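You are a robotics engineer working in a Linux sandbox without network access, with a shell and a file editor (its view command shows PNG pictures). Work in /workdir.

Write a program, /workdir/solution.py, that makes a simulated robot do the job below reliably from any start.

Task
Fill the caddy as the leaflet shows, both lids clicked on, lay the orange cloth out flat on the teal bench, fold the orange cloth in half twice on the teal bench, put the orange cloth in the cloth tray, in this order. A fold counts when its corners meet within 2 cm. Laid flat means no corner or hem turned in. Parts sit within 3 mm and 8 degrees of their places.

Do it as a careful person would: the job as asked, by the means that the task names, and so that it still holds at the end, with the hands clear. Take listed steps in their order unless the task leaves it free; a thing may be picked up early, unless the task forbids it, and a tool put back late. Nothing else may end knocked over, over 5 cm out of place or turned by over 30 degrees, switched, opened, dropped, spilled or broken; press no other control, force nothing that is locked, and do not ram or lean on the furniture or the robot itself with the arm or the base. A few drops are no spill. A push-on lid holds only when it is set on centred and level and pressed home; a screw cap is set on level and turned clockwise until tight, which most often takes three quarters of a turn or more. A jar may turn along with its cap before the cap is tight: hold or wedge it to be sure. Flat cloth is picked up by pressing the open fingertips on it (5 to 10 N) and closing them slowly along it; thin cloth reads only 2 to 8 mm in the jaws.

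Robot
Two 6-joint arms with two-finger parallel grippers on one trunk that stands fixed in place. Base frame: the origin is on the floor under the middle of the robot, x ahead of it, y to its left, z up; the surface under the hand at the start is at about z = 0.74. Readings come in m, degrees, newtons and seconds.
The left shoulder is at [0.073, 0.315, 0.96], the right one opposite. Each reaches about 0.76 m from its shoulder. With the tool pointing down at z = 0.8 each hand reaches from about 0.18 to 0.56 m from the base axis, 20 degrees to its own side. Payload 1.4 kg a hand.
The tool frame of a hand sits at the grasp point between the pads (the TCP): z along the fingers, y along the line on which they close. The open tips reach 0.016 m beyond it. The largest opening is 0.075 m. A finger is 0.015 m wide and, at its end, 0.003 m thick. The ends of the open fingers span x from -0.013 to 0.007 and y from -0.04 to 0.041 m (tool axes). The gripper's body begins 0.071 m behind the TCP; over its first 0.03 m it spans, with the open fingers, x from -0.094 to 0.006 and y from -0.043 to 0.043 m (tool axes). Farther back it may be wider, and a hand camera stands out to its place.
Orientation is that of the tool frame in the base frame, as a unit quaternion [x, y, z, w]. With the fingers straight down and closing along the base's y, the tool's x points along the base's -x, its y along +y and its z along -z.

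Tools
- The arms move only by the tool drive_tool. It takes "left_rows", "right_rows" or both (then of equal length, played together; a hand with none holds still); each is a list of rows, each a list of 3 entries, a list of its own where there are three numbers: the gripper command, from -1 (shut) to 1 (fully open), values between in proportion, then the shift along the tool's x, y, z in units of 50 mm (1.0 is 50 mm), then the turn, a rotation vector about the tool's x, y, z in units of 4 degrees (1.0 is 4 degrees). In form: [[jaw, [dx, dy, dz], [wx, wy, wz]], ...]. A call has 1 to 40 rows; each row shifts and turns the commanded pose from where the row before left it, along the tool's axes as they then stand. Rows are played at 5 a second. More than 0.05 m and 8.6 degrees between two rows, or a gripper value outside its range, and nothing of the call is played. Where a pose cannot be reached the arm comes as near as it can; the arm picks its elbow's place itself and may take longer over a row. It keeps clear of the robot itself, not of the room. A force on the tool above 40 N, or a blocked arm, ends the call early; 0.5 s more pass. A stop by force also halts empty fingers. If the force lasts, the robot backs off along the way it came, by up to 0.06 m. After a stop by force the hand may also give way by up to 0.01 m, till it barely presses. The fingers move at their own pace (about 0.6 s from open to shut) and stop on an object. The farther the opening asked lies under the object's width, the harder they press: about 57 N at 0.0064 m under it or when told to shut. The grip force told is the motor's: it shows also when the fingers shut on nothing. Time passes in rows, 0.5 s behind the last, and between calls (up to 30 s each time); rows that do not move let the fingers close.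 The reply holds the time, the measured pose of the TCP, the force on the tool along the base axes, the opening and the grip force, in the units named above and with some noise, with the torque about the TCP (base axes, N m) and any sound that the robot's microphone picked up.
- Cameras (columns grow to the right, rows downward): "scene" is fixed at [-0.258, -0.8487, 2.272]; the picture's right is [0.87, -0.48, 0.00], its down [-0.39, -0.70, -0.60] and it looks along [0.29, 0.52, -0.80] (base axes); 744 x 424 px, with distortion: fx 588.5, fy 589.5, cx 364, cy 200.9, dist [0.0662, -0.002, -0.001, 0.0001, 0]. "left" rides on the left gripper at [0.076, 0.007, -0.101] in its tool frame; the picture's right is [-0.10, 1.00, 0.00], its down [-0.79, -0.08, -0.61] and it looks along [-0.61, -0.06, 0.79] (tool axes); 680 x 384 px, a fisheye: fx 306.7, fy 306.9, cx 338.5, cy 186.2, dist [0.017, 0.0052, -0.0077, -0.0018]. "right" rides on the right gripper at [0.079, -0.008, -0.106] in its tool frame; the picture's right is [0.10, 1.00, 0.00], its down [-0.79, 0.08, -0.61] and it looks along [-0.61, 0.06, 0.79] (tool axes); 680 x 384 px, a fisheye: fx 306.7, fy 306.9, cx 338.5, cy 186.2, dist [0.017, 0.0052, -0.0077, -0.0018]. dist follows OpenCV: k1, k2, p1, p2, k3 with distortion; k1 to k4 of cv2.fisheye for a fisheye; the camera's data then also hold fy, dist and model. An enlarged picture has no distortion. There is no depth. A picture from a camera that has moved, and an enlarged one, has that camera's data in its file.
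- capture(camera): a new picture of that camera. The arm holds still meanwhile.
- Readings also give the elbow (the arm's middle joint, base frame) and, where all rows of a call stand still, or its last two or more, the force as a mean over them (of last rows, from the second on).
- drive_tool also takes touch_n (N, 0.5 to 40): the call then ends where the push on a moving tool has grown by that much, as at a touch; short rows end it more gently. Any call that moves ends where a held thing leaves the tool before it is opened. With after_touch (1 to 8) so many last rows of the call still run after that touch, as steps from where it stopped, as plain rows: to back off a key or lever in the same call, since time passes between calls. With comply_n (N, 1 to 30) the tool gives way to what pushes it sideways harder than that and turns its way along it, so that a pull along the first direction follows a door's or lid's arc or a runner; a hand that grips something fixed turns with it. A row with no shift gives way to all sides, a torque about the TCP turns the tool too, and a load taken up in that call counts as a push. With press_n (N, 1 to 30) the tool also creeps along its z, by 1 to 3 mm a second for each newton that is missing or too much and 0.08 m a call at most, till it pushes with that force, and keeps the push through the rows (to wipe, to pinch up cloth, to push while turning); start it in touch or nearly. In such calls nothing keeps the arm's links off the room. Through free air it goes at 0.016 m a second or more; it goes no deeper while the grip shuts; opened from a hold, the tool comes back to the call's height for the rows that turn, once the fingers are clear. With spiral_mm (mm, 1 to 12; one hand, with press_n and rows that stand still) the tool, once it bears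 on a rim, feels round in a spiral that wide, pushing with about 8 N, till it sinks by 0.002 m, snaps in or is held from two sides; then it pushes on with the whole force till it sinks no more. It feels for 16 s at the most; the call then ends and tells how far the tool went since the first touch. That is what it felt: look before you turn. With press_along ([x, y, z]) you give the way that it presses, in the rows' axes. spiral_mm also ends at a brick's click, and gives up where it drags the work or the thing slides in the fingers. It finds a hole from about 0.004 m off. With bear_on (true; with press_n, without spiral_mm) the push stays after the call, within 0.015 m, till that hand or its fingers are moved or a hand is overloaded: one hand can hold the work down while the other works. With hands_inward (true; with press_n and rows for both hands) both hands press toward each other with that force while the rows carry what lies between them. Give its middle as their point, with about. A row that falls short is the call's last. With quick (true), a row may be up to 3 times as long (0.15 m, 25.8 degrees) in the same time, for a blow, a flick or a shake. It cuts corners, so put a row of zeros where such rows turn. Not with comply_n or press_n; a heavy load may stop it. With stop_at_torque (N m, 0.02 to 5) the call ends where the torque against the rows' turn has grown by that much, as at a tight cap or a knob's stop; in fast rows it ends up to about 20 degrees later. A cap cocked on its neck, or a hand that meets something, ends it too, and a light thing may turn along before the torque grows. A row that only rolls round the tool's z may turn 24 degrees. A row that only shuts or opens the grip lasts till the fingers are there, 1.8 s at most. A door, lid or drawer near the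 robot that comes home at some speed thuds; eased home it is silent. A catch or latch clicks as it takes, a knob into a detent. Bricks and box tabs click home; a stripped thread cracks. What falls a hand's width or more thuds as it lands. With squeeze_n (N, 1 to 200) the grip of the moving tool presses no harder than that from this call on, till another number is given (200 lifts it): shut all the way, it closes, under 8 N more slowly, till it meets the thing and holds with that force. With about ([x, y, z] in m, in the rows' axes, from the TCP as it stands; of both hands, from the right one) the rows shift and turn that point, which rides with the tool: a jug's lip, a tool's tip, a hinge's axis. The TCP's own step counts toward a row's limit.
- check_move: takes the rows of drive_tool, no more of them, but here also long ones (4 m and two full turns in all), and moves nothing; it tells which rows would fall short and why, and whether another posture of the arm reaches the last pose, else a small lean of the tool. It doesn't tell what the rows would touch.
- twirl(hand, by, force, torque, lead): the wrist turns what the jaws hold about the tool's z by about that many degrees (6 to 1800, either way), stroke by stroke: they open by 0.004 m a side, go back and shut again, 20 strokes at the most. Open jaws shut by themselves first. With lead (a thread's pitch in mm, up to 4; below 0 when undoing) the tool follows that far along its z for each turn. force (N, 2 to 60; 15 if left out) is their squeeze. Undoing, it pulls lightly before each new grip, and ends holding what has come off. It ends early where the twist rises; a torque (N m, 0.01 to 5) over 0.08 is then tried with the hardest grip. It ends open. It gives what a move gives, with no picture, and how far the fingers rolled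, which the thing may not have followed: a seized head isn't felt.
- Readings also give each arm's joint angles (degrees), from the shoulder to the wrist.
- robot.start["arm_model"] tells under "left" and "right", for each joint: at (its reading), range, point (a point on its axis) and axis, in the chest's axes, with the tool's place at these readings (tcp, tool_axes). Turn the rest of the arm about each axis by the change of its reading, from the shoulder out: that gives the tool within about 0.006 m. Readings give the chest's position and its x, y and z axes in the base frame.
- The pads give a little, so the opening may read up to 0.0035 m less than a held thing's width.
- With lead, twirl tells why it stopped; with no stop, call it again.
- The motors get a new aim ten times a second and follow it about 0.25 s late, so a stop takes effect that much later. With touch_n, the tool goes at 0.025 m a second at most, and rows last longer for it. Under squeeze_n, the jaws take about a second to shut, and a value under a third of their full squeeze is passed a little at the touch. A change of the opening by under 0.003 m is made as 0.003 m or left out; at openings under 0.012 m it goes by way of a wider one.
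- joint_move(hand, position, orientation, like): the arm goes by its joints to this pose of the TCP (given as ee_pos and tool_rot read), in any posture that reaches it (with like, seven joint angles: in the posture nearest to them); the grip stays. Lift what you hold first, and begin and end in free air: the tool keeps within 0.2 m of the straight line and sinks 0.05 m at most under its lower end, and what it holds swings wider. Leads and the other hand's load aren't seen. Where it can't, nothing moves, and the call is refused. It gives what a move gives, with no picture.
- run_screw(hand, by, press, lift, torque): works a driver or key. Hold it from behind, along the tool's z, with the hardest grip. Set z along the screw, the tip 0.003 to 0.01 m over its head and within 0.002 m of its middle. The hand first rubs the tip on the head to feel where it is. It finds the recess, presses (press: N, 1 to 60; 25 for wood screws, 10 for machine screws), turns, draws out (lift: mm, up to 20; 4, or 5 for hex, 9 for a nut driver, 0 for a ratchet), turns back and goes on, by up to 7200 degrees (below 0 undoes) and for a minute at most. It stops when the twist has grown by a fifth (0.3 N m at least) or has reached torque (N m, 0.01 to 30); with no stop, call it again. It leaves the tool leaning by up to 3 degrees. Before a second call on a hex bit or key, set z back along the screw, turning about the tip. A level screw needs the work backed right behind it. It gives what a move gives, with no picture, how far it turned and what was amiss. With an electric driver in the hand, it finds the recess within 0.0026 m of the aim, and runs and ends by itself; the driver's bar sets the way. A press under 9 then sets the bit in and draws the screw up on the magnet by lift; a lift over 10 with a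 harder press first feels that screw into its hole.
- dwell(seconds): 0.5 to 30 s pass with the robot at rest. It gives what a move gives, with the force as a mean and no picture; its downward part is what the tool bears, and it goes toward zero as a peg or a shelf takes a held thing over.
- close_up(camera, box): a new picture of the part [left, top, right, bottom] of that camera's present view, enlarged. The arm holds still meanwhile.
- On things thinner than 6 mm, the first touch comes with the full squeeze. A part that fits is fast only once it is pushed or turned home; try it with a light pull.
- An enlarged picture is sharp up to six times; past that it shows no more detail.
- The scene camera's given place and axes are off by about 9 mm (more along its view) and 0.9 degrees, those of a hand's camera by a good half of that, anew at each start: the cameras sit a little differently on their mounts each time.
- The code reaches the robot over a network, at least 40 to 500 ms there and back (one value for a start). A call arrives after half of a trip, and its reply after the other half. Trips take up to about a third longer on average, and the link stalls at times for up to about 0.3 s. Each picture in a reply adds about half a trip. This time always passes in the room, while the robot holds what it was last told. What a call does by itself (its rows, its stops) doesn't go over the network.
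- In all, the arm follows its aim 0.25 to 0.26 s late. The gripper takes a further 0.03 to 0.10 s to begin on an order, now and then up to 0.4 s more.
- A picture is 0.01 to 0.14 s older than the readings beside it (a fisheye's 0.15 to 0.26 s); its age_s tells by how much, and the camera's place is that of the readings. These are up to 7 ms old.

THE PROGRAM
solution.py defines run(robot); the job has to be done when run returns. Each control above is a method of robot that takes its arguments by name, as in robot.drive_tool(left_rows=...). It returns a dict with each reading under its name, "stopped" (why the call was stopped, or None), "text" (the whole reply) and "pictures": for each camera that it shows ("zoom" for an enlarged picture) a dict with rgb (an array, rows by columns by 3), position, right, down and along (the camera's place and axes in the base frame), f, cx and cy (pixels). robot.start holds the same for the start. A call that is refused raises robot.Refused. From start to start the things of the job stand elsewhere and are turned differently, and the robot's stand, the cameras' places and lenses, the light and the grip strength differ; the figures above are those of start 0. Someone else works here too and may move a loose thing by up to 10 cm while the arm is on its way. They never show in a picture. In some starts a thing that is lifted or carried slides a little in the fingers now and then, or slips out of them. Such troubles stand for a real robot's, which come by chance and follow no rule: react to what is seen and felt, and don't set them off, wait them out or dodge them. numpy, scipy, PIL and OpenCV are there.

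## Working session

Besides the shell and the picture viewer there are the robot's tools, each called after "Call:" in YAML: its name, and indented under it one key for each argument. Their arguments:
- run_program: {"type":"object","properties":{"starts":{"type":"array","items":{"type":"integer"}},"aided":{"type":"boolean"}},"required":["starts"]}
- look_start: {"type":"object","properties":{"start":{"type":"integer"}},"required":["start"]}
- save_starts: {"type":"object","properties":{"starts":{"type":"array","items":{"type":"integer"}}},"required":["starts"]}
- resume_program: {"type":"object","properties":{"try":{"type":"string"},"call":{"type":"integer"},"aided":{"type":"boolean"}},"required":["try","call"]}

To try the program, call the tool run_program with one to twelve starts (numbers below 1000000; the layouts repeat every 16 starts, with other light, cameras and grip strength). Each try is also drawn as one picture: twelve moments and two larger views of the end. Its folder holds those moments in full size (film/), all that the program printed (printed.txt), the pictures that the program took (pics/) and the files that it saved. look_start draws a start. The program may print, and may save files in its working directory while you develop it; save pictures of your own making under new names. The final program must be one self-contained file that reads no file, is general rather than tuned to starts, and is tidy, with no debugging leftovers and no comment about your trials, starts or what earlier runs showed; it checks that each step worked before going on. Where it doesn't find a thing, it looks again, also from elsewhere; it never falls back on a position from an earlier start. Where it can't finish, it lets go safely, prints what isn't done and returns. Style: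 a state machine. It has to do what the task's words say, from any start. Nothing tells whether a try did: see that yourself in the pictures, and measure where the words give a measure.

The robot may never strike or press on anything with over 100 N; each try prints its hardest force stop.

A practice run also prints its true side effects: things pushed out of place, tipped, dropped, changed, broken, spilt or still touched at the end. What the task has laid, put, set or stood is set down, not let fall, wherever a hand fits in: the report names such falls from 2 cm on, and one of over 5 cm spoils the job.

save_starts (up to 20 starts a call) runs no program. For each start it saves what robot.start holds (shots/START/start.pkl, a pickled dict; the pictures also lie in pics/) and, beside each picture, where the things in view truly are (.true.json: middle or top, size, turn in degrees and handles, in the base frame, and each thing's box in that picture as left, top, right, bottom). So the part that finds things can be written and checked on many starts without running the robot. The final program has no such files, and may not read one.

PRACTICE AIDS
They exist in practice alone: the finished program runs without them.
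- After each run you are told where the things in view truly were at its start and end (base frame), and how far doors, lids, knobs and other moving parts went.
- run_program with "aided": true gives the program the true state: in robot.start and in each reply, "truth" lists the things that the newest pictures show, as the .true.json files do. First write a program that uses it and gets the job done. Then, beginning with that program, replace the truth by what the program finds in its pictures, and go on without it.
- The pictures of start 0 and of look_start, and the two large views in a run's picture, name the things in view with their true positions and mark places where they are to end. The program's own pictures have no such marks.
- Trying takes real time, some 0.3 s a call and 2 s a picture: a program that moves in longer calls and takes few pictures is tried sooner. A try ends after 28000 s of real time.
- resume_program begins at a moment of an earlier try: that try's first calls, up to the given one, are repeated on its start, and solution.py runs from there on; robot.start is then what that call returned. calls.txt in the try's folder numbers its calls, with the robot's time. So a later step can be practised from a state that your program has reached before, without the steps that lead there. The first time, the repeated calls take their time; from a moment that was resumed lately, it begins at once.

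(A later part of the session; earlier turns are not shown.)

```bash
cd /workdir && ls && wc -l src/*.py && cat src/build.sh && ls runs | tail -5
```

```text
dev
next.txt
pics
runs
shots
solution.py
src
start0
tab.py
v
    50 src/dbg.py
   152 src/p0_head.py
   354 src/p1_arm.py
   194 src/p2_picture.py
   213 src/p3_survey.py
   226 src/p4_hands.py
   144 src/p5_parts.py
   232 src/p6_caddy.py
   275 src/p7_cloth.py
    17 src/t1.py
    17 src/t2.py
    20 src/t3.py
    33 src/x0.py
     8 src/x1.py
    11 src/x2.py
   131 src/x3.py
    31 src/x4.py
     6 src/x5.py
    22 src/x6.py
    22 src/x7.py
    42 src/x8.py
    34 src/x9.py
    30 src/xc.py
    61 src/y1.py
  2325 total
#!/bin/bash
cd /workdir/src; cat $(ls p[0-9]_*.py) "$@" > ../solution.py; [ $# -gt 0 ] && echo "RESUME='$R'" >> ../solution.py; python3 -c "import ast;ast.parse(open('../solution.py').read())"
070_start2
070_start3
070_start5
070_start7
070_start9
```

```bash
cd /workdir/src && cat p6_caddy.py && cat y1.py x0.py dbg.py
```

```text
# ------------------------------------------------------------ filling the caddy

PAD = np.array([-0.001, 0.0, 0.009])
YAWS = np.arange(-180.0, 180, 5)
OVERVIEWS = (((0.29, 0.16, -15), (0.29, 0.5, 15), (0.47, 0.54, 10), (0.48, 0.12, -10)),
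             ((0.4, 0.0, -60), (0.32, 0.3, -70), (0.32, 0.36, 70), (0.45, 0.62, 50), (0.55, 0.15, 10)))
FIRMLY_HELD = vec(0.0005, 0.0005, 0.0005, 0.004, 0.006)
LOOSELY_HELD = vec(0.005, 0.0007, 0.008, 0.01, 0.1)
IN_HOLE = vec(0.0006, 0.0006, 0.0005, 0.006, 0.006)
WIDE = (16, 12, 8, 5, 3, 2, 1.5, 1.5)
Berth = namedtuple("Berth", "pose entry")


def holding(hold, place, yaw):
    """The tool's poses that have a held part at a place, turned by these angles about its axis."""
    rot = place.R @ pointing(yaw) @ pointing().T @ hold.R.T
    return Pose(place.p - rot @ hold.p, rot)


class Caddy:
    """Puts the parts in their places with the left hand."""

    def __init__(self, hands):
        self.hands, self.arm, self.parts = hands, hands.left, Parts(hands)
        self.seated, self.hold, self.yaw, self.spot = [], None, 0.0, None

    def seat(self, name):
        """Where a part belongs, and how far above that it first meets its hole or neck."""
        kind = PARTS[name]
        if kind.on == "caddy":
            place = to_world(self.hands.survey.pose_of("caddy"), vec(HOLES[name][:2], kind.seat))
            return Berth(upright(place), FIXTURES["caddy"].height - kind.seat)
        return Berth(joint(self.parts.poses[kind.on], upright(UP * kind.seat)), PARTS[kind.on].height - kind.seat)

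    def look(self, held=None):
        """A picture that is posed by the caddy, if that shows."""
        picture = self.parts.look(self.arm, {held: joint(self.arm.pose, self.hold)} if held else {})
        for name in self.seated:
            self.parts.note(name, self.seat(name).pose)
        return picture

    def survey(self, wanted):
        """Find the loose parts, from more sides if the wanted one does not show."""
        hands, arm, pictures = self.hands, self.arm, []
        loose = sorted(PARTS.keys() - self.seated, key=lambda name: (-PARTS[name].height, name))
        for views in OVERVIEWS:
            for x, y, yaw in views:
                goals = (hands.viewing(arm, vec(x, y, BENCH_Z), pointing(yaw, lean), 0.35) for lean in range(0, 50, 5))
                goal = next(filter(arm.comfortable, goals), None)
                if goal is not None:
                    hands.travel({arm: goal}, 0.9, jaws=OPEN, rest=1)
                    pictures.append(self.look())
            self.parts.chart(pictures)
            for name in loose:
                self.parts.note(name, None)
            for name in loose:
                self.parts.note(name, self.parts.detect(pictures, name))
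            if self.parts.poses.keys() == PARTS.keys():
                break
        if wanted not in self.parts.poses:
            raise Trouble(f"the {wanted} was not found")

    def _best_yaw(self, name, hold, place, way_out, wish, latitude):
        """The cost and the yaw of the best way to hold a part at a place; way_out leads away from it, in tool axes."""
        arm, poses = self.arm, holding(hold, place, YAWS)
        stops = [shifted(poses, poses.R @ way_out * part) for part in (0, 0.5, 1)]
        good = np.flatnonzero(arm.comfortable(stops[0]) & arm.comfortable(stops[2]))
        if not len(good):
            return np.inf, 0
        opening, touched = 2 * PARTS[name].radius + 0.012, (name, PARTS[name].on) if place.p[2] > BENCH_Z + 0.002 else (name,)
        clear = np.min([self.hands.clearance(arm, picked(stop, good), opening, touched) for stop in stops], 0)
        room = np.degrees(arm.chain.room(arm.solve(picked(stops[2], good))))
        costs = ((np.maximum(0.012 - clear, 0) / 0.004) ** 2 + (np.maximum(20 - room, 0) / 10) ** 2 + 100 * (clear < 0)
                 + (np.degrees(wrapped(np.radians(YAWS[good] - wish))) / latitude) ** 2)
        return costs.min(), YAWS[good][costs.argmin()]

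    def _berth_yaw(self, name, hold, berth):
        return self._best_yaw(name, hold, berth.pose, hold.R[:, 2] * (berth.entry + 0.025), -25, 25 if berth.entry else 200)

    def free_spots(self, name):
        """Handy places on the bench with room around them, the best first."""
        points = on_bench(Plan((0.3, 0.18), (0.46, 0.5), 0.02).xy.reshape(-1, 2))
        room = np.minimum(*(self.hands.gaps(points + UP * z, [name]) for z in (0.001, -0.1)))
        order = np.argsort(0.2 * norm(points[:, :2] - [0.37, 0.3]) - np.minimum(room, 0.07))
        return [Berth(upright(point), 0.0) for point in points[order[:40:8]]]

    def _plan(self, name):
        """A hold that suits both ends of a part's way. Where there is none for its seat, it goes to a free spot first."""
        kind, place = PARTS[name], self.parts.poses[name]
        way_out = -UP * max(kind.height - kind.hold + 0.02, 0.04)
        for spot in [None] + self.free_spots(name):
            plans = []
            for lean in range(-40, 61, 5) if spot else range(0, 33, 4):
                axes = pointing(0, lean).T
                hold = Pose(PAD - axes[:, 2] * (kind.hold + abs(lean) * 5e-5), axes)
                cost, yaw = self._best_yaw(name, hold, place, way_out, self.hands.bearing(self.arm, place.p), 70)
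                cost += self._berth_yaw(name, hold, spot or self.seat(name))[0] + ((lean - 12) / 14) ** 2
                plans.append((cost, hold, yaw))
            cost, hold, yaw = min(plans, key=lambda plan: plan[0])
            if cost < 100:
                self.spot = spot
                return hold, yaw, upright(way_out)
        raise Trouble(f"there is no way to take the {name}")

    def _opening(self, name, poses):
        """The widest opening that leaves room to the neighbours."""
        for spare in (0.034, 0.026, 0.02, 0.014, 0.009):
            opening = min(2 * PARTS[name].radius + spare, OPEN)
            if self.hands.clearance(self.arm, stacked(poses), opening, (name, PARTS[name].on, "caddy")).min() > 0.005:
                break
        return opening

    def _sight(self, name):
        """Where the standing part is now, in the arm's own reckoning."""
        pose, share = self.parts.fit([self.hands.look(self.arm)], name, self.parts.poses[name], reaches=WIDE)
        self.parts.note(name, upright(on_bench(pose.p)) if share > 0.35 else None)
        if name not in self.parts.poses:
            raise Trouble(f"the {name} is not where it was")
        return upright(pose.p)

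    def take(self, name):
        hands, arm, kind = self.hands, self.arm, PARTS[name]
        hold, yaw, way_out = self._plan(name)
        hands.travel({arm: joint(holding(hold, self.parts.poses[name], yaw), way_out)}, 0.88, jaws=OPEN, rest=1)
        goal = holding(hold, self._sight(name), yaw)
        hands.straight({arm: joint(goal, way_out)}, jaws=self._opening(name, [goal, joint(goal, way_out)]), rest=1)
        hands.straight({arm: goal}, 0.01, rest=1)
        goal = holding(hold, self._sight(name), yaw)
        hands.settle({arm: goal}, 0.001, 3, PAD)
        hands.grip([arm], 2 * kind.radius + 0.006, 2)
        hands.grip([arm], 0.0, squeeze_n=kind.squeeze)
        self.hold = relative(arm.pose, joint(goal, hold))
        self.hold = Pose(self.hold.p * [1, 0, 1], turn(turn_of(self.hold.R @ hold.R.T) * [0, 1, 0]) @ hold.R)
        self._check_hold(name)
        self.parts.note(name, None)
        hands.straight({arm: hands.raised(arm, arm.pose, arm.pose.p[2] + 0.02)}, 0.008)

    def holds(self, name):
        return self.arm.laden and abs(self.arm.width - 2 * PARTS[name].radius + 0.002) < 0.006

    def _check_hold(self, name):
        if not self.holds(name):
            raise Trouble(f"the {name} is not in the fingers")

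    def carry(self, name):
        """Bring the held part over its place, no higher than the things on the way ask for."""
        hands, arm, berth = self.hands, self.arm, self.spot or self.seat(name)
        self.yaw = self._berth_yaw(name, self.hold, berth)[1]
        aside = hands.survey.pose_of("caddy").R[:, 1] * (-0.008 if PARTS[name].on == "caddy" else 0)
        goal = holding(self.hold, shifted(berth.pose, UP * (berth.entry + 0.018) + aside), self.yaw)
        points = to_world(self.hold, PARTS[name].rings.points[::3])
        for height in max(arm.pose.p[2], goal.p[2]) + np.arange(0, 0.13, 0.015):
            ends = [hands.raised(arm, pose, height) for pose in (arm.pose, goal)]
            way = stacked([arm.true_pose(q, arm.errors) for q in np.linspace(*map(arm.solve, ends), 25)])
            if min(hands.clearance(arm, way, arm.width).min(), hands.gaps(carried(way, points)).min()) > 0.013:
                break
        for move, pose, step in zip((hands.straight, hands.swing, hands.straight), ends + [goal], (0.015, 0.025, 0.012)):
            if norm(pose.p - arm.pose.p) > 0.004:
                move({arm: pose}, step, rest=1)
                self._check_hold(name)

    def _see_hold(self, picture, name):
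        """Refine how the part sits in the fingers, and follow it if it has slid."""
        pose, share = self.parts.fit([picture], name, joint(picture.tool, self.hold), FIRMLY_HELD, reaches=WIDE[4:])
        slid, better = self.parts.fit([picture], name, joint(picture.tool, self.hold), LOOSELY_HELD, reaches=(24, *WIDE))
        self.hold = relative(picture.tool, slid if better > max(share + 0.25, 0.6) else pose)

    def _aim(self, name):
        """Where the held part's seat is, in the arm's own reckoning."""
        host, expected = PARTS[name].on, self.seat(name).pose
        picture = self.look(name)
        if norm(self.seat(name).pose.p - expected.p) > 0.012:
            raise Trouble("the caddy has been moved")
        self._see_hold(picture, name)
        if host in PARTS:
            self.parts.note(host, self.parts.fit([picture], host, self.seat(host).pose, IN_HOLE,
                                                 {name: joint(picture.tool, self.hold)})[0])
        return upright(joint(self.arm.pose, relative(picture.tool, self.seat(name).pose)).p)

    def _lower(self, place, height, step):
        """Take the held part to a height over a place; gives how far it truly ends from that place."""
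        self.hands.straight({self.arm: holding(self.hold, shifted(place, UP * height), self.yaw)}, step, rest=1)
        return to_world(self.arm.pose, self.hold.p) - place.p

    def _press(self, force):
        """Press the held part down, then ease off."""
        hands, arm, before = self.hands, self.arm, self.arm.q
        hands.push({arm: -UP * force}, self.hold.p, 3 + int(force / 5))
        lead = arm.lag
        hands.play({arm: [(arm.chain.forward(before + lead * part), arm.jaw) for part in (0.75, 0.5, 0.25, 0, 0)]})

    def insert(self, name, attempt):
        hands, arm, entry, snaps = self.hands, self.arm, self.seat(name).entry, self.hands.snaps
        for height in (0.007, 0.003):
            seat = self._aim(name)
            seat = shifted(seat, towards(137 * attempt) * 0.0018 * (attempt > 1))
            self._lower(seat, entry + height, 0.004)
            hands.settle({arm: holding(self.hold, shifted(seat, UP * (entry + height)), self.yaw)}, 0.0005, 3, self.hold.p)
        self._check_hold(name)
        if PARTS[name].on in PARTS:
            self._lower(seat, 0.0, 0.002)
            for force in (18, 26):
                if hands.snaps == snaps and norm((to_world(arm.pose, self.hold.p) - seat.p)[:2]) < 0.004:
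                    self._press(force)
            done = hands.snaps > snaps
        else:
            done = self._lower(seat, entry - 0.008, 0.002)[2] < entry - 0.002 and self._lower(seat, 0.0, 0.003)[2] < 0.008
            if done:
                self._press(4)
        if not done:
            self._lower(seat, entry + 0.015, 0.004)
            raise Trouble(f"the {name} did not go home")

    def set_down(self, name):
        """Stand the held part on the free spot that it has been carried to."""
        self._see_hold(self.hands.look(self.arm), name)
        self._lower(self.spot.pose, 0.006, 0.004)
        self._lower(self.spot.pose, -0.002, 0.002)
        self.let_go(name, upright(on_bench(to_world(self.arm.pose, self.hold.p))))

    def let_go(self, name, pose):
        hands, arm = self.hands, self.arm
        clear = hands.raised(arm, arm.pose, arm.pose.p[2] + PARTS[name].height - PARTS[name].hold + 0.025)
        hands.grip([arm], self._opening(name, [arm.pose, clear]), squeeze_n=200)
        self.parts.note(name, pose)
        hands.straight({arm: clear}, 0.008, rest=1)

    def sits(self, name, picture):
        """Whether a picture shows a part in its place."""
        return self.parts.fit([picture], name, self.seat(name).pose, IN_HOLE * 2, reaches=WIDE[3:])[1] > 0.4

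NAMES={'dispenser':'blue pump dispenser','tube':'white swab tube','dropper':'yellow cleaner dropper','blower':'red dust blower','steel lid':'steel dispenser lid','green lid':'green tube lid'}
def m1(a): return str((np.asarray(a)*1e3).round(1).tolist())
def d1(R): return str(np.degrees(turn_of(R))[:2].round(1).tolist())
def true_foot(m,n):
    t=truth(m,NAMES[n]); return vec(t['centre'][:2],t['foot_top_z'][0])+gauge(m)
_fit=Parts.fit
def _f(self,pics,name,pose,*a,**k):
    if 'FAKE' in globals(): return pose,1.
    r,sh=_fit(self,pics,name,pose,*a,**k); log('fit',self.hands.calls,name,tuple(pose),tuple(r),sh,len(pics))
    if len(pics)==1: say('   fit',self.hands.calls,name,'%.2f'%sh,'moved',m1(relative(pose,r).p),d1(relative(pose,r).R),'true',mm(true_foot(self.hands,name)-r.p),getattr(pics[0],'shows',''))
    return r,sh
Parts.fit=_f
if True:
    _det=Parts.detect
    def _d(self,pics,name):
        if 'FAKE' in globals(): return Pose(on_bench(true_foot(self.hands,name)),np.eye(3))
        r=_det(self,pics,name); t=true_foot(self.hands,name); say(' det',name,None if r is None else mm(t-r.p))
        return r if r is not None and norm(t-r.p)<.01 else Pose(on_bench(t),np.eye(3))
    Parts.detect=_d
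_push=Motion.push
def _pu(self,loads,point=(0,0,TIP),*a,**k):
    arm=list(loads)[0]; b=arm.pose; r=_push(self,loads,point,*a,**k)
    if len(loads)==1: say('   push',self.calls,m1(to_world(arm.pose,point)-to_world(b,point)),d1(arm.pose.R@b.R.T),'F',arm.force.round(0).tolist(),self.snaps,self.reply['stopped'])
    return r
Motion.push=_pu
def work(robot):
    m=begin(robot)
    if 'FAKE' in globals():
        m.maps={}; m.snaps=0
        m.truth={t['name']:t for h in ('scene','left','right') for t in __import__('json').load(open(f'/workdir/shots/{FAKE}/pics/000_{h}.true.json'))['things'] if 'centre' in t}; robot.truth=[]
        m.truth.setdefault('cleaning caddy',{'centre':[.535,.46]}); c=m.truth['cleaning caddy']['centre']; m.truth['cloth tray']={'centre':[c[0]-.1,c[1]-.66]}
        m.survey.state[38:40]=c[:2]; m.survey.state[41:43]=c[0]-.1,c[1]-.66
    if not hasattr(m,'job'): m.job=Caddy(m); m.job.survey('dispenser'); checkpoint(m,tag='survey')
    J=m.job
    for n in PARTS:
      for tries in range(4):
        if n in J.seated: break
        try:
            if n not in J.parts.poses: J.survey(n)
            J.take(n); say(n,'taken',m.calls,'%.0f/%.0f'%m.left.stance[1:],'w%.1f'%(m.left.width*1e3),'f%.0f'%m.left.squeeze,'hold',m1(J.hold.p))
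            J.carry(n); say(' carried',m.calls,'%.0f/%.0f'%m.left.stance[1:])
            if J.spot: J.set_down(n); say(' open 0'); continue
            for k in range(6):
                try: J.insert(n,k); break
                except Trouble as e:
                    if 'home' not in str(e) or k==5: raise
                    say('TROUBLE',m.calls,e)
            say(' in',m.calls,m1(to_world(m.left.pose,J.hold.p)-J.seat(n).pose.p))
            J.let_go(n,J.seat(n).pose); say(' open %.0f'%(m.left.jaw*1e3)); J.seated.append(n); J.sits(n,J.look()); checkpoint(m,tag=n)
        except Trouble as e:
            say('TROUBLE',m.calls,e,m.reply['text'][:200] if m.reply['stopped'] else '')
            if 'not where' not in str(e): raise
            m.straight({m.left:m.raised(m.left,m.left.pose,.9)})
_low=Caddy._lower
def _l(self,place,h,step):
    r=_low(self,place,h,step); n=min(PARTS,key=lambda n:(n in self.seated)); say('   low',self.hands.calls,'%.0f'%(h*1e3),m1(r),'true',mm(true_foot(self.hands,n)-self.seat(n).pose.p),truth(self.hands,NAMES[n]).get('tilt'),self.hands.snaps)
    if 'FAKE' in globals() and h==0: self.hands.snaps+=1
    return r
Caddy._lower=_l
if _os.environ.get('K'): Caddy.holds=lambda s,n:True; Survey.observe=lambda *a,**k:False; Parts.chart=lambda *a:None
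def run(robot): guarded(robot, work)
def corners(m): return np.array(truth(m,'orange cloth')['own_corners'])+gauge(m)
def mm(a): return str((np.asarray(a)*1e3).round().astype(int).tolist())
def tell(m,tag):
    t=truth(m,'orange cloth'); say(tag,m.calls,'open',t['lies_open'],'top',t['top_z'],mm(corners(m)))
def _js(s):
    import json; return json.load(open(f'/workdir/shots/{s}/pics/000_scene.true.json'))['things']
def layout(robot):
    if 'FAKE' in globals(): return FAKE
    def key(T): return np.array([t for t in T if t['name']=='orange cloth'][0]['own_corners'])
    k=int(np.argmin([np.abs(key(_js(s))-key(robot.start['truth'])).sum() for s in range(16)]))
    base=_pk.load(open(f'/workdir/shots/{k}/start.pkl','rb'))['pictures']['scene']
    return k+16*int(norm(np.array(base['position'])-robot.start['pictures']['scene']['position'])>1e-3)
def begin(robot):
    """fresh: calibrate; resumed: the checkpoint whose hands stand as now"""
    import glob
    if 'FAKE' in globals():
        m=restore(glob.glob('/workdir/runs/018_start0/ck*.pkl')[0]); m.posts={}; m.variant=FAKE; m.stage=0
        for a in m.arms.values(): a.told=a.chain.forward(a.q)
        if _os.environ.get('XY'):
            X,Y=map(float,_os.environ['XY'].split(',')); m.survey.state[38:40]=X-.005,Y+.26; m.survey.state[41:43]=X-.105,Y-.4
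            m.posts={n:Post(to_world(m.survey.pose_of('caddy'),vec(x,y,.006)),r,.1) for n,(x,y,r) in HOLES.items()}
        return m
    if RESUME=='auto':
        import glob
        q=np.array(robot.start['left_joint angles']+robot.start['right_joint angles']) if 'left_ee_pos' in robot.start else None
        run,call=eval(open('/workdir/next.txt').read())[nth(FIRST)]; ck=sorted(glob.glob('/workdir/runs/%s/ck*.pkl'%run),key=lambda f:int(f.split('ck')[-1][:-4])); m=restore([f for f in ck if int(f.split('ck')[-1][:-4])<=call][-1])
        m.calls=call; m.call('dwell',seconds=.5)
        for a in m.arms.values(): a.jaw=a.width*(a.width>.005); a.astray=True; m.regain(a)
        return m
    if RESUME: return restore('/workdir/runs/%s.pkl'%RESUME)
    m=Hands(robot); m.variant=layout(robot); m.stage=0; m.calibrate()
    m.truth={**{t['name']:t for t in robot.start['truth'] if 'centre' in t},**m.truth}; checkpoint(m); return m


import pickle as _pk, time as _tm, os as _os, traceback as _tb
LOG = []
def log(*a):
    LOG.append(a)
def say(*a):
    LOG.append(('say', ' '.join(np.array2string(x, precision=4, suppress_small=True, max_line_width=200) if isinstance(x, np.ndarray) else (f'{x:.4f}' if isinstance(x, float) else str(x)) for x in a)))
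def dump():
    _pk.dump(LOG, open('log.pkl', 'wb'))
    open('say.txt', 'w').write('\n'.join(e[1] for e in LOG if e[0] == 'say')+'\n')
_call = Motion.call
def _logged(self, control, **arguments):
    r = _call(self, control, **arguments)
    self.calls = getattr(self, 'calls', 0) + 1
    if r.get('truth'): self.truth = {**getattr(self,'truth',{}), **{t['name']: t for t in r['truth'] if 'centre' in t or 'bench' in t['name']}}
    LOG.append(('call', self.calls, control, arguments, r))
    return r
Motion.call = _logged
_look = Hands.look
def _looked(self, arm, *a, **k):
    p = _look(self, arm, *a, **k)
    LOG.append(('look', self.calls, arm.name, tuple(p.pose), tuple(p.tool), p.opening, self.survey.state.copy()))
    return p
Hands.look = _looked
def truth(m, name):
    return {**{t['name']: t for t in m.robot.start.get('truth', []) if 'centre' in t or 'bench' in t['name']}, **getattr(m, 'truth', {})}[name]
def gauge(m):
    if 'centre' not in truth(m,'cloth tray'): m.truth['cloth tray']['centre']=m.truth['cloth tray']['top']
    return vec((m.survey.pose_of('caddy').p[:2] - truth(m, 'cleaning caddy')['centre'][:2] + m.survey.pose_of('tray').p[:2] - truth(m, 'cloth tray')['centre'][:2]) / 2, 0)
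class _P(_pk.Pickler):
    def persistent_id(self, o):
        if o is _ROBOT[0]: return 'robot'
        if isinstance(o, type) and globals().get(o.__name__) is o and o.__module__ == __name__: return 'class:' + o.__name__
class _U(_pk.Unpickler):
    def persistent_load(self, i): return _ROBOT[0] if i == 'robot' else globals()[i[6:]]
_ROBOT = [None]
def checkpoint(m, obj=None, tag=''):
    say('checkpoint', m.calls, tag, 't=%.0f' % m.reply.get('time_s',0))
    reply, m.reply = m.reply, {k: v for k, v in m.reply.items() if k != 'pictures'}
    _P(open('ck%d.pkl' % m.calls, 'wb')).dump(obj or m); m.reply = reply
def restore(path):
    o = _U(open(path, 'rb')).load(); m = getattr(o, 'hands', o)
    for a in m.arms.values(): a.__dict__.setdefault('astray', False); a.chain=Chain(_ROBOT[0].start['arm_model'][a.name], np.array(_ROBOT[0].start['chest position'])) if 'FAKE' in globals() else a.chain
    return o
def guarded(robot, work):
    _ROBOT[0] = robot
    try: work(robot)
    except Exception as e: say("EXC",repr(e),[(f.name,f.lineno) for f in _tb.extract_tb(e.__traceback__)][1:]); print("EXC",repr(e)[:150])
    finally: dump()
```

```bash
cd /workdir/src && cat p0_head.py p1_arm.py
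```

```text
"""Fill the cleaning caddy, then flatten the cloth, fold it twice and put it in the tray."""
import itertools
import re
from collections import namedtuple
from contextlib import suppress

import cv2
import numpy as np
from scipy.linalg import block_diag
from scipy.ndimage import gaussian_filter1d
from scipy.spatial.transform import Rotation

BENCH_Z = 0.74
HANDS = ("left", "right")
OPEN = 0.075
TIP = 0.015
UP = np.array([0.0, 0.0, 1.0])


class Trouble(Exception):
    """A step did not work; the state machine decides whether to try again."""


# ------------------------------------------------------------------ geometry

Pose = namedtuple("Pose", "p R")
Stance = namedtuple("Stance", "tip yaw lean")


def vec(*parts):
    return np.hstack(parts).astype(float)


def norm(v):
    return np.linalg.norm(v, axis=-1)


def unit(v):
    v = np.asarray(v, float)
    return v / (norm(v)[..., None] + 1e-12)


def dot(a, b):
    return (a * b).sum(-1)


def cross(a, b):
    return a[..., [1, 2, 0]] * b[..., [2, 0, 1]] - a[..., [2, 0, 1]] * b[..., [1, 2, 0]]


def spun(axis, angle, v):
    """Vectors turned about unit axes."""
    cos, sin = np.cos(angle)[..., None], np.sin(angle)[..., None]
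    return v * cos + cross(axis, v) * sin + axis * dot(axis, v)[..., None] * (1 - cos)


def turn(rotvec):
    return cv2.Rodrigues(np.asarray(rotvec, float))[0]


def turn_of(matrix):
    return Rotation.from_matrix(matrix).as_rotvec()


def squared_up(matrix):
    u, _, v = np.linalg.svd(matrix)
    return u @ v


def angle_about(axis, a, b):
    return np.arctan2(dot(axis, cross(a, b)), dot(a, b) - dot(a, axis) * dot(b, axis))


def wrapped(angle):
    return (angle + np.pi) % (2 * np.pi) - np.pi


def heading(v):
    return np.degrees(np.arctan2(v[1], v[0]))


def towards(degrees):
    angle = np.radians(degrees)
    return np.stack([np.cos(angle), np.sin(angle), 0 * angle], -1)


def on_bench(xy):
    xy = np.asarray(xy)[..., :2]
    return np.concatenate([xy, np.full_like(xy[..., :1], BENCH_Z)], -1)


def pointing(yaw=0.0, lean=0.0):
    """Tool axes with the jaws level: the camera looks along yaw, and the fingers lean that way."""
    yaw, lean = np.broadcast_arrays(yaw, lean)
    across = towards(yaw + 90)
    along = spun(across, -np.radians(lean), -UP)
    return np.stack([cross(across, along), across, along], -1)


def tipped(tip, yaw, lean):
    """The tool's pose with the lowest edge of its fingertips at a point."""
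    rot, edge = pointing(yaw, lean), 0.006 * np.clip(np.asarray(lean) / 10, -1, 1)
    return Pose(tip - rot[..., 2] * TIP - rot[..., 0] * edge[..., None], rot)


def stance_of(pose):
    yaw = heading(cross(pose.R[:, 1], UP))
    lean = np.degrees(np.arctan2(pose.R[:, 2] @ towards(yaw), -pose.R[2, 2]))
    return Stance(pose.p - tipped(0, yaw, lean).p, yaw, lean)


def stacked(poses):
    return Pose(*map(np.array, zip(*poses)))


def picked(poses, which):
    return Pose(poses.p[which], poses.R[which])


def shifted(pose, by):
    return Pose(pose.p + by, pose.R)


def between(a, b, part):
    return Pose(a.p + (b.p - a.p) * part, a.R @ turn(turn_of(a.R.T @ b.R) * part))


def to_world(pose, points):
    return pose.p + np.asarray(points) @ pose.R.T


def carried(poses, points):
    """Where each of several poses takes the same points."""
    return poses.p[..., None, :] + points @ np.swapaxes(poses.R, -1, -2)


def to_local(pose, points):
    return (np.asarray(points) - pose.p) @ pose.R



def joint(outer, inner):
    """A pose that is given in the axes of another."""
    return Pose(to_world(outer, inner.p), outer.R @ inner.R)


def relative(outer, pose):
    return Pose(to_local(outer, pose.p), outer.R.T @ pose.R)


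def upright(point):
    return Pose(point, np.eye(3))

# ---------------------------------------------------------------------- arms

JOINTS = [0, 1, 3, 4, 5, 6]
LIMIT_MARGIN = np.radians(3.0)
HAND_MASS_CENTRE = np.array([-0.04, 0.0, -0.12])
STIFFNESS = np.array([80.0, 80.0, 80.0, 10.0, 10.0, 10.0])
BACKMOST_SHOULDER = np.radians(-26)
LEAST_BEND = np.radians(15)
HAND_BALLS = np.array([(0, 0, 0), (-0.044, 0.035, -0.08), (-0.044, -0.035, -0.08), (-0.044, 0, -0.166),
                       (0.078, 0, -0.115)])
BALL_RADII = np.array([0.025, 0.054, 0.054, 0.078, 0.05, 0.075, 0.07, 0.075, 0.082])
PLATFORM_EDGE = np.array([0.16, 0.87])


def apart(first, second):
    """The gap between two arms, given the middles of their balls."""
    return (norm(first[..., None, :] - second[..., None, :, :]) - BALL_RADII - BALL_RADII[:, None]).min((-1, -2))


class Chain:
    """Kinematics of one arm: a turret, three parallel pitch joints and a two-axis wrist."""

    def __init__(self, model, chest):
        self.at = np.radians(model["at"])[JOINTS]
        self.low, self.high = np.radians(model["range"])[JOINTS].T
        self.points = np.array(model["point"])[JOINTS] + chest
        self.axes = unit(np.array(model["axis"])[JOINTS])
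        self.tool = Pose(np.array(model["tcp"]) + chest, squared_up(np.array(model["tool_axes"]).T))
        self.wrist = self.points[5] + self.axes[5] * ((self.points[4] - self.points[5]) @ self.axes[5])
        self.radial = cross(self.axes[1], UP)
        self.base = self.points[0]
        self.upper, self.fore = (self._in_plane(link) for link in np.diff(self.points[1:4], axis=0))
        self.low[1:3] = BACKMOST_SHOULDER, self.at[2] - np.angle(self.fore / self.upper) + LEAST_BEND

    def frames(self, q):
        """The tool's pose, and a point on and the direction of each joint's axis."""
        rot, shift, points, axes = np.eye(3), np.zeros(3), [], []
        for point, axis, angle in zip(self.points, self.axes, q - self.at):
            points.append(rot @ point + shift)
            axes.append(rot @ axis)
            step = turn(axis * angle)
            shift, rot = shift + rot @ (point - step @ point), rot @ step
        return Pose(rot @ self.tool.p + shift, rot @ self.tool.R), np.array(points), np.array(axes)

    def forward(self, q):
        return self.frames(q)[0]

    def jacobian(self, q, at=None):
        pose, points, axes = self.frames(q)
        return np.vstack([np.cross(axes, (pose.p if at is None else at) - points).T, axes.T])

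    def _in_plane(self, v):
        return v[..., 2] + 1j * dot(v, self.radial)

    def links(self, q):
        """Where the elbow and the forearm's end are, for one or many sets of joint angles."""
        swing, first, second = np.moveaxis(q - self.at, -1, 0)[:3]
        elbow = spun(self.axes[1], first, self.points[2] - self.points[1]) + self.points[1] - self.base
        end = spun(self.axes[1], first + second, self.points[3] - self.points[2]) + elbow
        return [self.base + spun(self.axes[0], swing, point) for point in (elbow, end)]

    def inverse(self, pose):
        """Elbow-up joint angles for one or many poses; beyond reach the elbow comes out straight."""
        pitch_axis, tool = self.axes[1], self.tool
        wrist = pose.p + pose.R @ to_local(tool, self.wrist) - self.base
        swing = angle_about(UP, self.radial, wrist)
        wrist, back, along = (spun(UP, -swing, v) for v in (wrist, pose.R[..., 0], pose.R[..., 2]))
        tilt_axis = np.sign(self.axes[4] @ cross(pitch_axis, tool.R[:, 2])) * unit(cross(pitch_axis, along))
        pitch = angle_about(pitch_axis, self.axes[4], tilt_axis)
        link, tool_back, tool_along, roll_axis = (spun(pitch_axis, pitch, v) for v in (
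            self.points[3] - self.wrist, tool.R[:, 0], tool.R[:, 2], self.axes[5]))
        span = self._in_plane(self.base + wrist + link - self.points[1])
        cosine = (abs(self.upper) ** 2 + abs(span) ** 2 - abs(self.fore) ** 2) / (2 * abs(self.upper) * abs(span))
        elbow = abs(self.upper) * span / abs(span) * np.exp(-1j * np.arccos(np.clip(cosine, -1, 1)))
        first, second = np.angle(elbow / self.upper), np.angle((span - elbow) / self.fore)
        tilt = angle_about(tilt_axis, tool_along, along)
        roll = angle_about(spun(tilt_axis, tilt, roll_axis), spun(tilt_axis, tilt, tool_back), back)
        q = self.at + np.stack([swing * self.axes[0][2], first, second - first, pitch - second, tilt, roll], -1)
        middle = (self.low + self.high) / 2
        return middle + wrapped(q - middle)

    def room(self, q):
        return np.minimum(q - self.low, self.high - q).min(-1)

    def refine(self, q, pose, spread=0.001):
        """Joint angles near q that fit a read pose."""
        for _ in range(2):
            now, jac = self.forward(q), self.jacobian(q)
            weight = 1 / vec([1e-4] * 3, [spread] * 3)
            miss = vec(pose.p - now.p, turn_of(pose.R @ now.R.T)) * weight
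            jac = jac * weight[:, None]
            q = q + np.linalg.solve(jac.T @ jac + np.eye(6) / 0.001 ** 2, jac.T @ miss)
        return q


class Arm:
    """One arm: its readings, the pose it was last told, its friction and its calibration."""

    strictness = 1.0

    def __init__(self, name, start):
        self.name = name
        self.chain = Chain(start["arm_model"][name], np.array(start["chest position"]))
        self.q = self.chain.at.copy()
        self.told = self.chain.tool
        self.jaw = self.width = start[name + "_width"]
        self.force = np.zeros(3)
        self.squeeze = 0.0
        self.drag = np.radians([[0.35, 1.1, 0.8, 0.8, 0.8, 0.8]]) * [[-1], [1]]
        self.way = np.zeros(6)
        self.astray = False
        self.errors = np.zeros(13)
        camera = Picture(start["pictures"][name]).pose
        self.mount = Pose(to_local(self.chain.tool, camera.p), self.chain.tool.R.T @ camera.R)

    def read(self, reply):
        name = self.name
        if name + "_ee_pos" not in reply:
            return
        pose = Pose(np.array(reply[name + "_ee_pos"]), Rotation.from_quat(reply[name + "_tool_rot"]).as_matrix())
        self.q = self.chain.refine(np.radians(reply[name + "_joint angles"])[JOINTS], pose)
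        self.width = reply[name + "_width"]
        self.squeeze = reply[name + "_finger_force"]
        self.force = np.array(reply.get(name + "_mean force", reply[name + "_force"]))

    def error_basis(self, q, pose):
        """How the joints' true angles depend on their errors: offsets, the elbow's sag and the turret's scale."""
        chain = self.chain
        lever = pose.p + pose.R @ HAND_MASS_CENTRE - chain.links(q)[0]
        basis = np.tile(np.eye(6, 8), q.shape[:-1] + (1, 1))
        basis[..., 2, 6] = dot(cross(lever, -UP), spun(chain.axes[0], q[..., 0] - chain.at[0], chain.axes[2]))
        basis[..., 0, 7] = q[..., 0]
        return basis

    def true_pose(self, q, errors):
        """The errors are eight of the joints, then the shift and the tilt of the arm's foot."""
        tool = self.chain.forward(q + self.error_basis(q, self.chain.forward(q)) @ errors[:8])
        foot, tilt = self.chain.base, turn(vec(errors[11:], 0))
        return Pose(foot + errors[8:11] + tilt @ (tool.p - foot), tilt @ tool.R)

    def error_jacobian(self, q):
        pose = self.chain.forward(q)
        swivel = np.cross(np.eye(3), pose.p - self.chain.base).T
        foot = np.block([[np.eye(3), swivel], [np.zeros((3, 3)), np.eye(3)]])
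        return np.hstack([self.chain.jacobian(q) @ self.error_basis(q, pose), foot[:, :5]])

    @property
    def pose(self):
        return self.true_pose(self.q, self.errors)

    @property
    def stance(self):
        return stance_of(self.pose)

    @property
    def laden(self):
        return self.width > self.jaw + 0.0008 and self.jaw < 0.001

    def solve(self, pose):
        """The readings at which the tool truly has a pose, or each of many."""
        foot, tilt = self.chain.base, turn(vec(self.errors[11:], 0))
        pose = Pose(foot + (pose.p - foot - self.errors[8:11]) @ tilt, tilt.T @ pose.R)
        q = self.chain.inverse(pose)
        return q - self.error_basis(q, pose) @ self.errors[:8]

    def reaches(self, pose, margin=LIMIT_MARGIN):
        return self.chain.room(self.solve(pose)) >= margin

    def balls(self, pose):
        """The middles of balls that enclose hand and forearm."""
        elbow, end = (point[..., None, :] for point in self.chain.links(self.solve(pose)))
        return np.concatenate([carried(pose, HAND_BALLS), end + (elbow - end) * [[0], [0.28], [0.56], [0.85]]], -2)

    def comfortable(self, pose, sag=0.0):
        """Whether poses are well in reach and, even if commanded that much lower, clear of the robot's platform."""
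        beyond = np.maximum(self.balls(pose)[..., ::2] - PLATFORM_EDGE - [0, sag], 0)
        return self.reaches(pose, 2 * LIMIT_MARGIN) & np.all(norm(beyond) > BALL_RADII - 0.005, -1)

    def joints_for(self, pose):
        if not self.reaches(pose, 0.0):
            raise Trouble(f"the {self.name} hand cannot reach {np.round(pose.p, 3)}")
        return self.solve(pose)

    @property
    def lag(self):
        return self.chain.refine(self.chain.inverse(self.told), self.told) - self.q

    def commands(self, path, share=1.0):
        """Joint commands that lead each moving joint by its friction."""
        lead, before, out = self.lag.clip(*self.drag), self.q, []
        for q in path:
            moving = np.abs(q - before) > np.radians(0.025)
            way = np.sign(q - before)
            drag = np.where(way > 0, self.drag[1], self.drag[0])
            lead = np.where(moving, drag * share, lead)
            self.way = np.where(moving, way, self.way)
            before = np.where(moving, q, before)
            out.append(q + lead if self.chain.room(q + lead) > 0 else q)
        return out

    def effort(self, q, force, point=(0, 0, TIP)):
        """The lead of the joints that makes a point of the tool push with a force."""
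        return self.chain.jacobian(q, to_world(self.chain.forward(q), point))[:3].T @ force / STIFFNESS

    def learn(self, before):
        """Take the lag of the joints that have just slid as their friction."""
        lag = self.lag
        for joint, moved in enumerate(self.q - before):
            if moved * self.way[joint] > np.radians(0.08) and abs(lag[joint]) < np.radians(3):
                side = int(moved > 0)
                gain = 0.8 if abs(moved) < np.radians(3) else 0.3
                self.drag[side, joint] += gain * (lag[joint] - self.drag[side, joint])
        self.drag.sort(axis=0)


class Motion:
    """Moves the arms in true coordinates and takes pictures."""

    def __init__(self, robot):
        self.robot = robot
        self.arms = {name: Arm(name, robot.start) for name in HANDS}
        self.reply, self.snaps = robot.start, 0

    def call(self, control, **arguments):
        try:
            reply = getattr(self.robot, control)(**arguments)
        except self.robot.Refused as refusal:
            raise Trouble(f"{control} was refused: {refusal}") from refusal
        for arm in self.arms.values():
            arm.read(reply)
        self.reply = reply
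        self.snaps += bool(re.search(r"heard:.*(snap|click)", reply["text"]))
        return reply

    def play(self, tracks, **options):
        """Play lists of (commanded pose, opening), one for each arm. True if all of it ran."""
        count = max(len(track) for track in tracks.values())
        tracks = {arm: [(arm.told, arm.jaw)] + track + track[-1:] * (count - len(track))
                  for arm, track in tracks.items()}
        steps = {arm: [track[0]] for arm, track in tracks.items()}
        for i in range(count):
            pairs = {arm: track[i:i + 2] for arm, track in tracks.items()}
            size = max(max(norm(b.p - a.p) / 0.049, norm(turn_of(a.R.T @ b.R)) / np.radians(8.4))
                       for (a, _), (b, _) in pairs.values())
            parts = int(size) + 1
            for arm, ((a, _), (b, jaw)) in pairs.items():
                steps[arm] += [(between(a, b, (k + 1) / parts), jaw) for k in range(parts)]
        total = len(next(iter(steps.values()))) - 1
        return all(self._drive({arm: track[i:i + 41] for arm, track in steps.items()}, options)
                   for i in range(0, total, 40))

    def _drive(self, tracks, options):
        rows = {arm.name + "_rows": [[float(np.clip(2 * jaw / OPEN - 1, -1, 1)),
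                                      (to_local(a, b.p) / 0.05).round(7).tolist(),
                                      (np.degrees(turn_of(a.R.T @ b.R)) / 4).round(7).tolist()]
                                     for (a, _), (b, jaw) in zip(track, track[1:])]
                for arm, track in tracks.items()}
        reply = self.call("drive_tool", **rows, **options)
        cut = reply["stopped"] or "out of reach" in reply["text"]
        row = re.search(r"row (\d+)", reply["stopped"] or reply["text"]) if cut else None
        for arm, track in tracks.items():
            last = min(int(row.group(1)), len(track) - 1) if row else len(track) - 1
            arm.told, arm.jaw = track[last]
            now = arm.chain.forward(arm.q)
            if "now the measured one" in reply["text"]:
                arm.told = now
            elif "row's line" in reply["text"]:
                along = unit(arm.told.p - track[last - 1][0].p)
                arm.told = shifted(arm.told, along * ((now.p - arm.told.p) @ along))
            elif cut:
                arm.told = between(track[last - 1][0], arm.told, 0.5)
            arm.astray |= bool(cut) and "now the measured one" not in reply["text"]
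        return not cut

    def follow(self, paths, jaws=None, share=1.0, rest=0, press=0.0, **options):
        """Take the arms through lists of joint readings, one a row, with the fingertips pressing down so hard."""
        tracks, befores = {}, {}
        for arm, path in paths.items():
            self.regain(arm)
            jaw = arm.jaw if jaws is None else jaws
            track = [(arm.chain.forward(q + arm.effort(q, -press * UP)), jaw) for q in arm.commands(path, share)]
            tracks[arm], befores[arm] = track + track[-1:] * rest, arm.q
        done = self.play(tracks, **options)
        if done and not press:
            for arm, before in befores.items():
                arm.learn(before)
        return done

    @staticmethod
    def paces(length, step):
        """Parts of a way, one a row, that start and end gently."""
        count = int(np.ceil(length / step)) or 1
        weights = np.minimum(np.minimum(np.arange(1, count + 3), np.arange(count + 2, 0, -1)), 3.0)
        if count < 3:
            weights = np.ones(count)
        return np.cumsum(weights) / weights.sum()

    def through(self, ways, step, **options):
        """Move at an even pace through lists of joint readings, equally many for each arm."""
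        knots = {arm: np.array([arm.q, *way]) for arm, way in ways.items()}
        lengths = [np.maximum(norm(np.diff([arm.chain.forward(q).p for q in way], axis=0)),
                              0.25 * np.abs(np.diff(way, axis=0)).max(1)) for arm, way in knots.items()]
        marks = vec(0, np.cumsum(np.max(lengths, 0) + 1e-6))
        parts = self.paces(marks[-1], step) * marks[-1]
        return self.follow({arm: np.column_stack([np.interp(parts, marks, joint) for joint in way.T])
                            for arm, way in knots.items()}, **options)

    def straight(self, goals, step=0.02, **options):
        """Move the tools along straight lines, cutting past what is out of reach on the way."""
        ways = {}
        for arm, goal in goals.items():
            poses = [between(arm.pose, goal, part) for part in np.arange(1, 8) / 8]
            way = np.array([arm.q, *map(arm.solve, poses), arm.joints_for(goal)])
            known = np.flatnonzero(vec(1, arm.chain.room(way[1:]) >= 0))
            ways[arm] = np.column_stack([np.interp(range(1, 9), known, joint) for joint in way[known].T])
        return self.through(ways, step, **options)

    def settle(self, goals, within=0.0005, tries=5, point=np.zeros(3)):
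        """Creep on until a point of each tool is where the goals have it."""
        for _ in range(tries):
            paths = {}
            for arm, goal in goals.items():
                now = arm.pose
                if (norm(to_world(now, point) - to_world(goal, point)) > within
                        or norm(turn_of(goal.R @ now.R.T)) > np.radians(0.2) + within * 8):
                    paths[arm] = [arm.joints_for(goal)]
            if not paths or not self.follow(paths, share=0.95, rest=1):
                return

    def regain(self, arm):
        """In free air, make sure of the commanded pose after a call that was cut short."""
        if arm.astray:
            now, arm.astray = arm.chain.forward(arm.q), False
            with suppress(Trouble):
                self.call("joint_move", hand=arm.name, position=now.p.tolist(),
                          orientation=Rotation.from_matrix(now.R).as_quat().tolist())
                arm.told = now

    def push(self, loads, point=(0, 0, TIP), rows=3, **options):
        """Lead each tool from where it stands so that a point of it presses with a force."""
        return self.play({arm: [(arm.chain.forward(arm.q + arm.lag + arm.effort(arm.q, force, point) * share), arm.jaw)
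                                for share in np.arange(1, rows + 1) / rows] for arm, force in loads.items()}, **options)

    def grip(self, arms, opening, rows=1, drift=np.zeros(3), **options):
        """Open or shut the fingers, evenly over some rows, while the hands drift."""
        return self.play({arm: [(shifted(arm.told, drift * part), arm.jaw + (opening - arm.jaw) * part)
                                for part in np.arange(1, rows + 1) / rows] for arm in arms}, **options)

    def picture(self, camera, box=None):
        if box is None:
            return Picture(self.call("capture", camera=camera)["pictures"][camera])
        return Picture(self.call("close_up", camera=camera, box=[int(v) for v in box])["pictures"]["zoom"])
```

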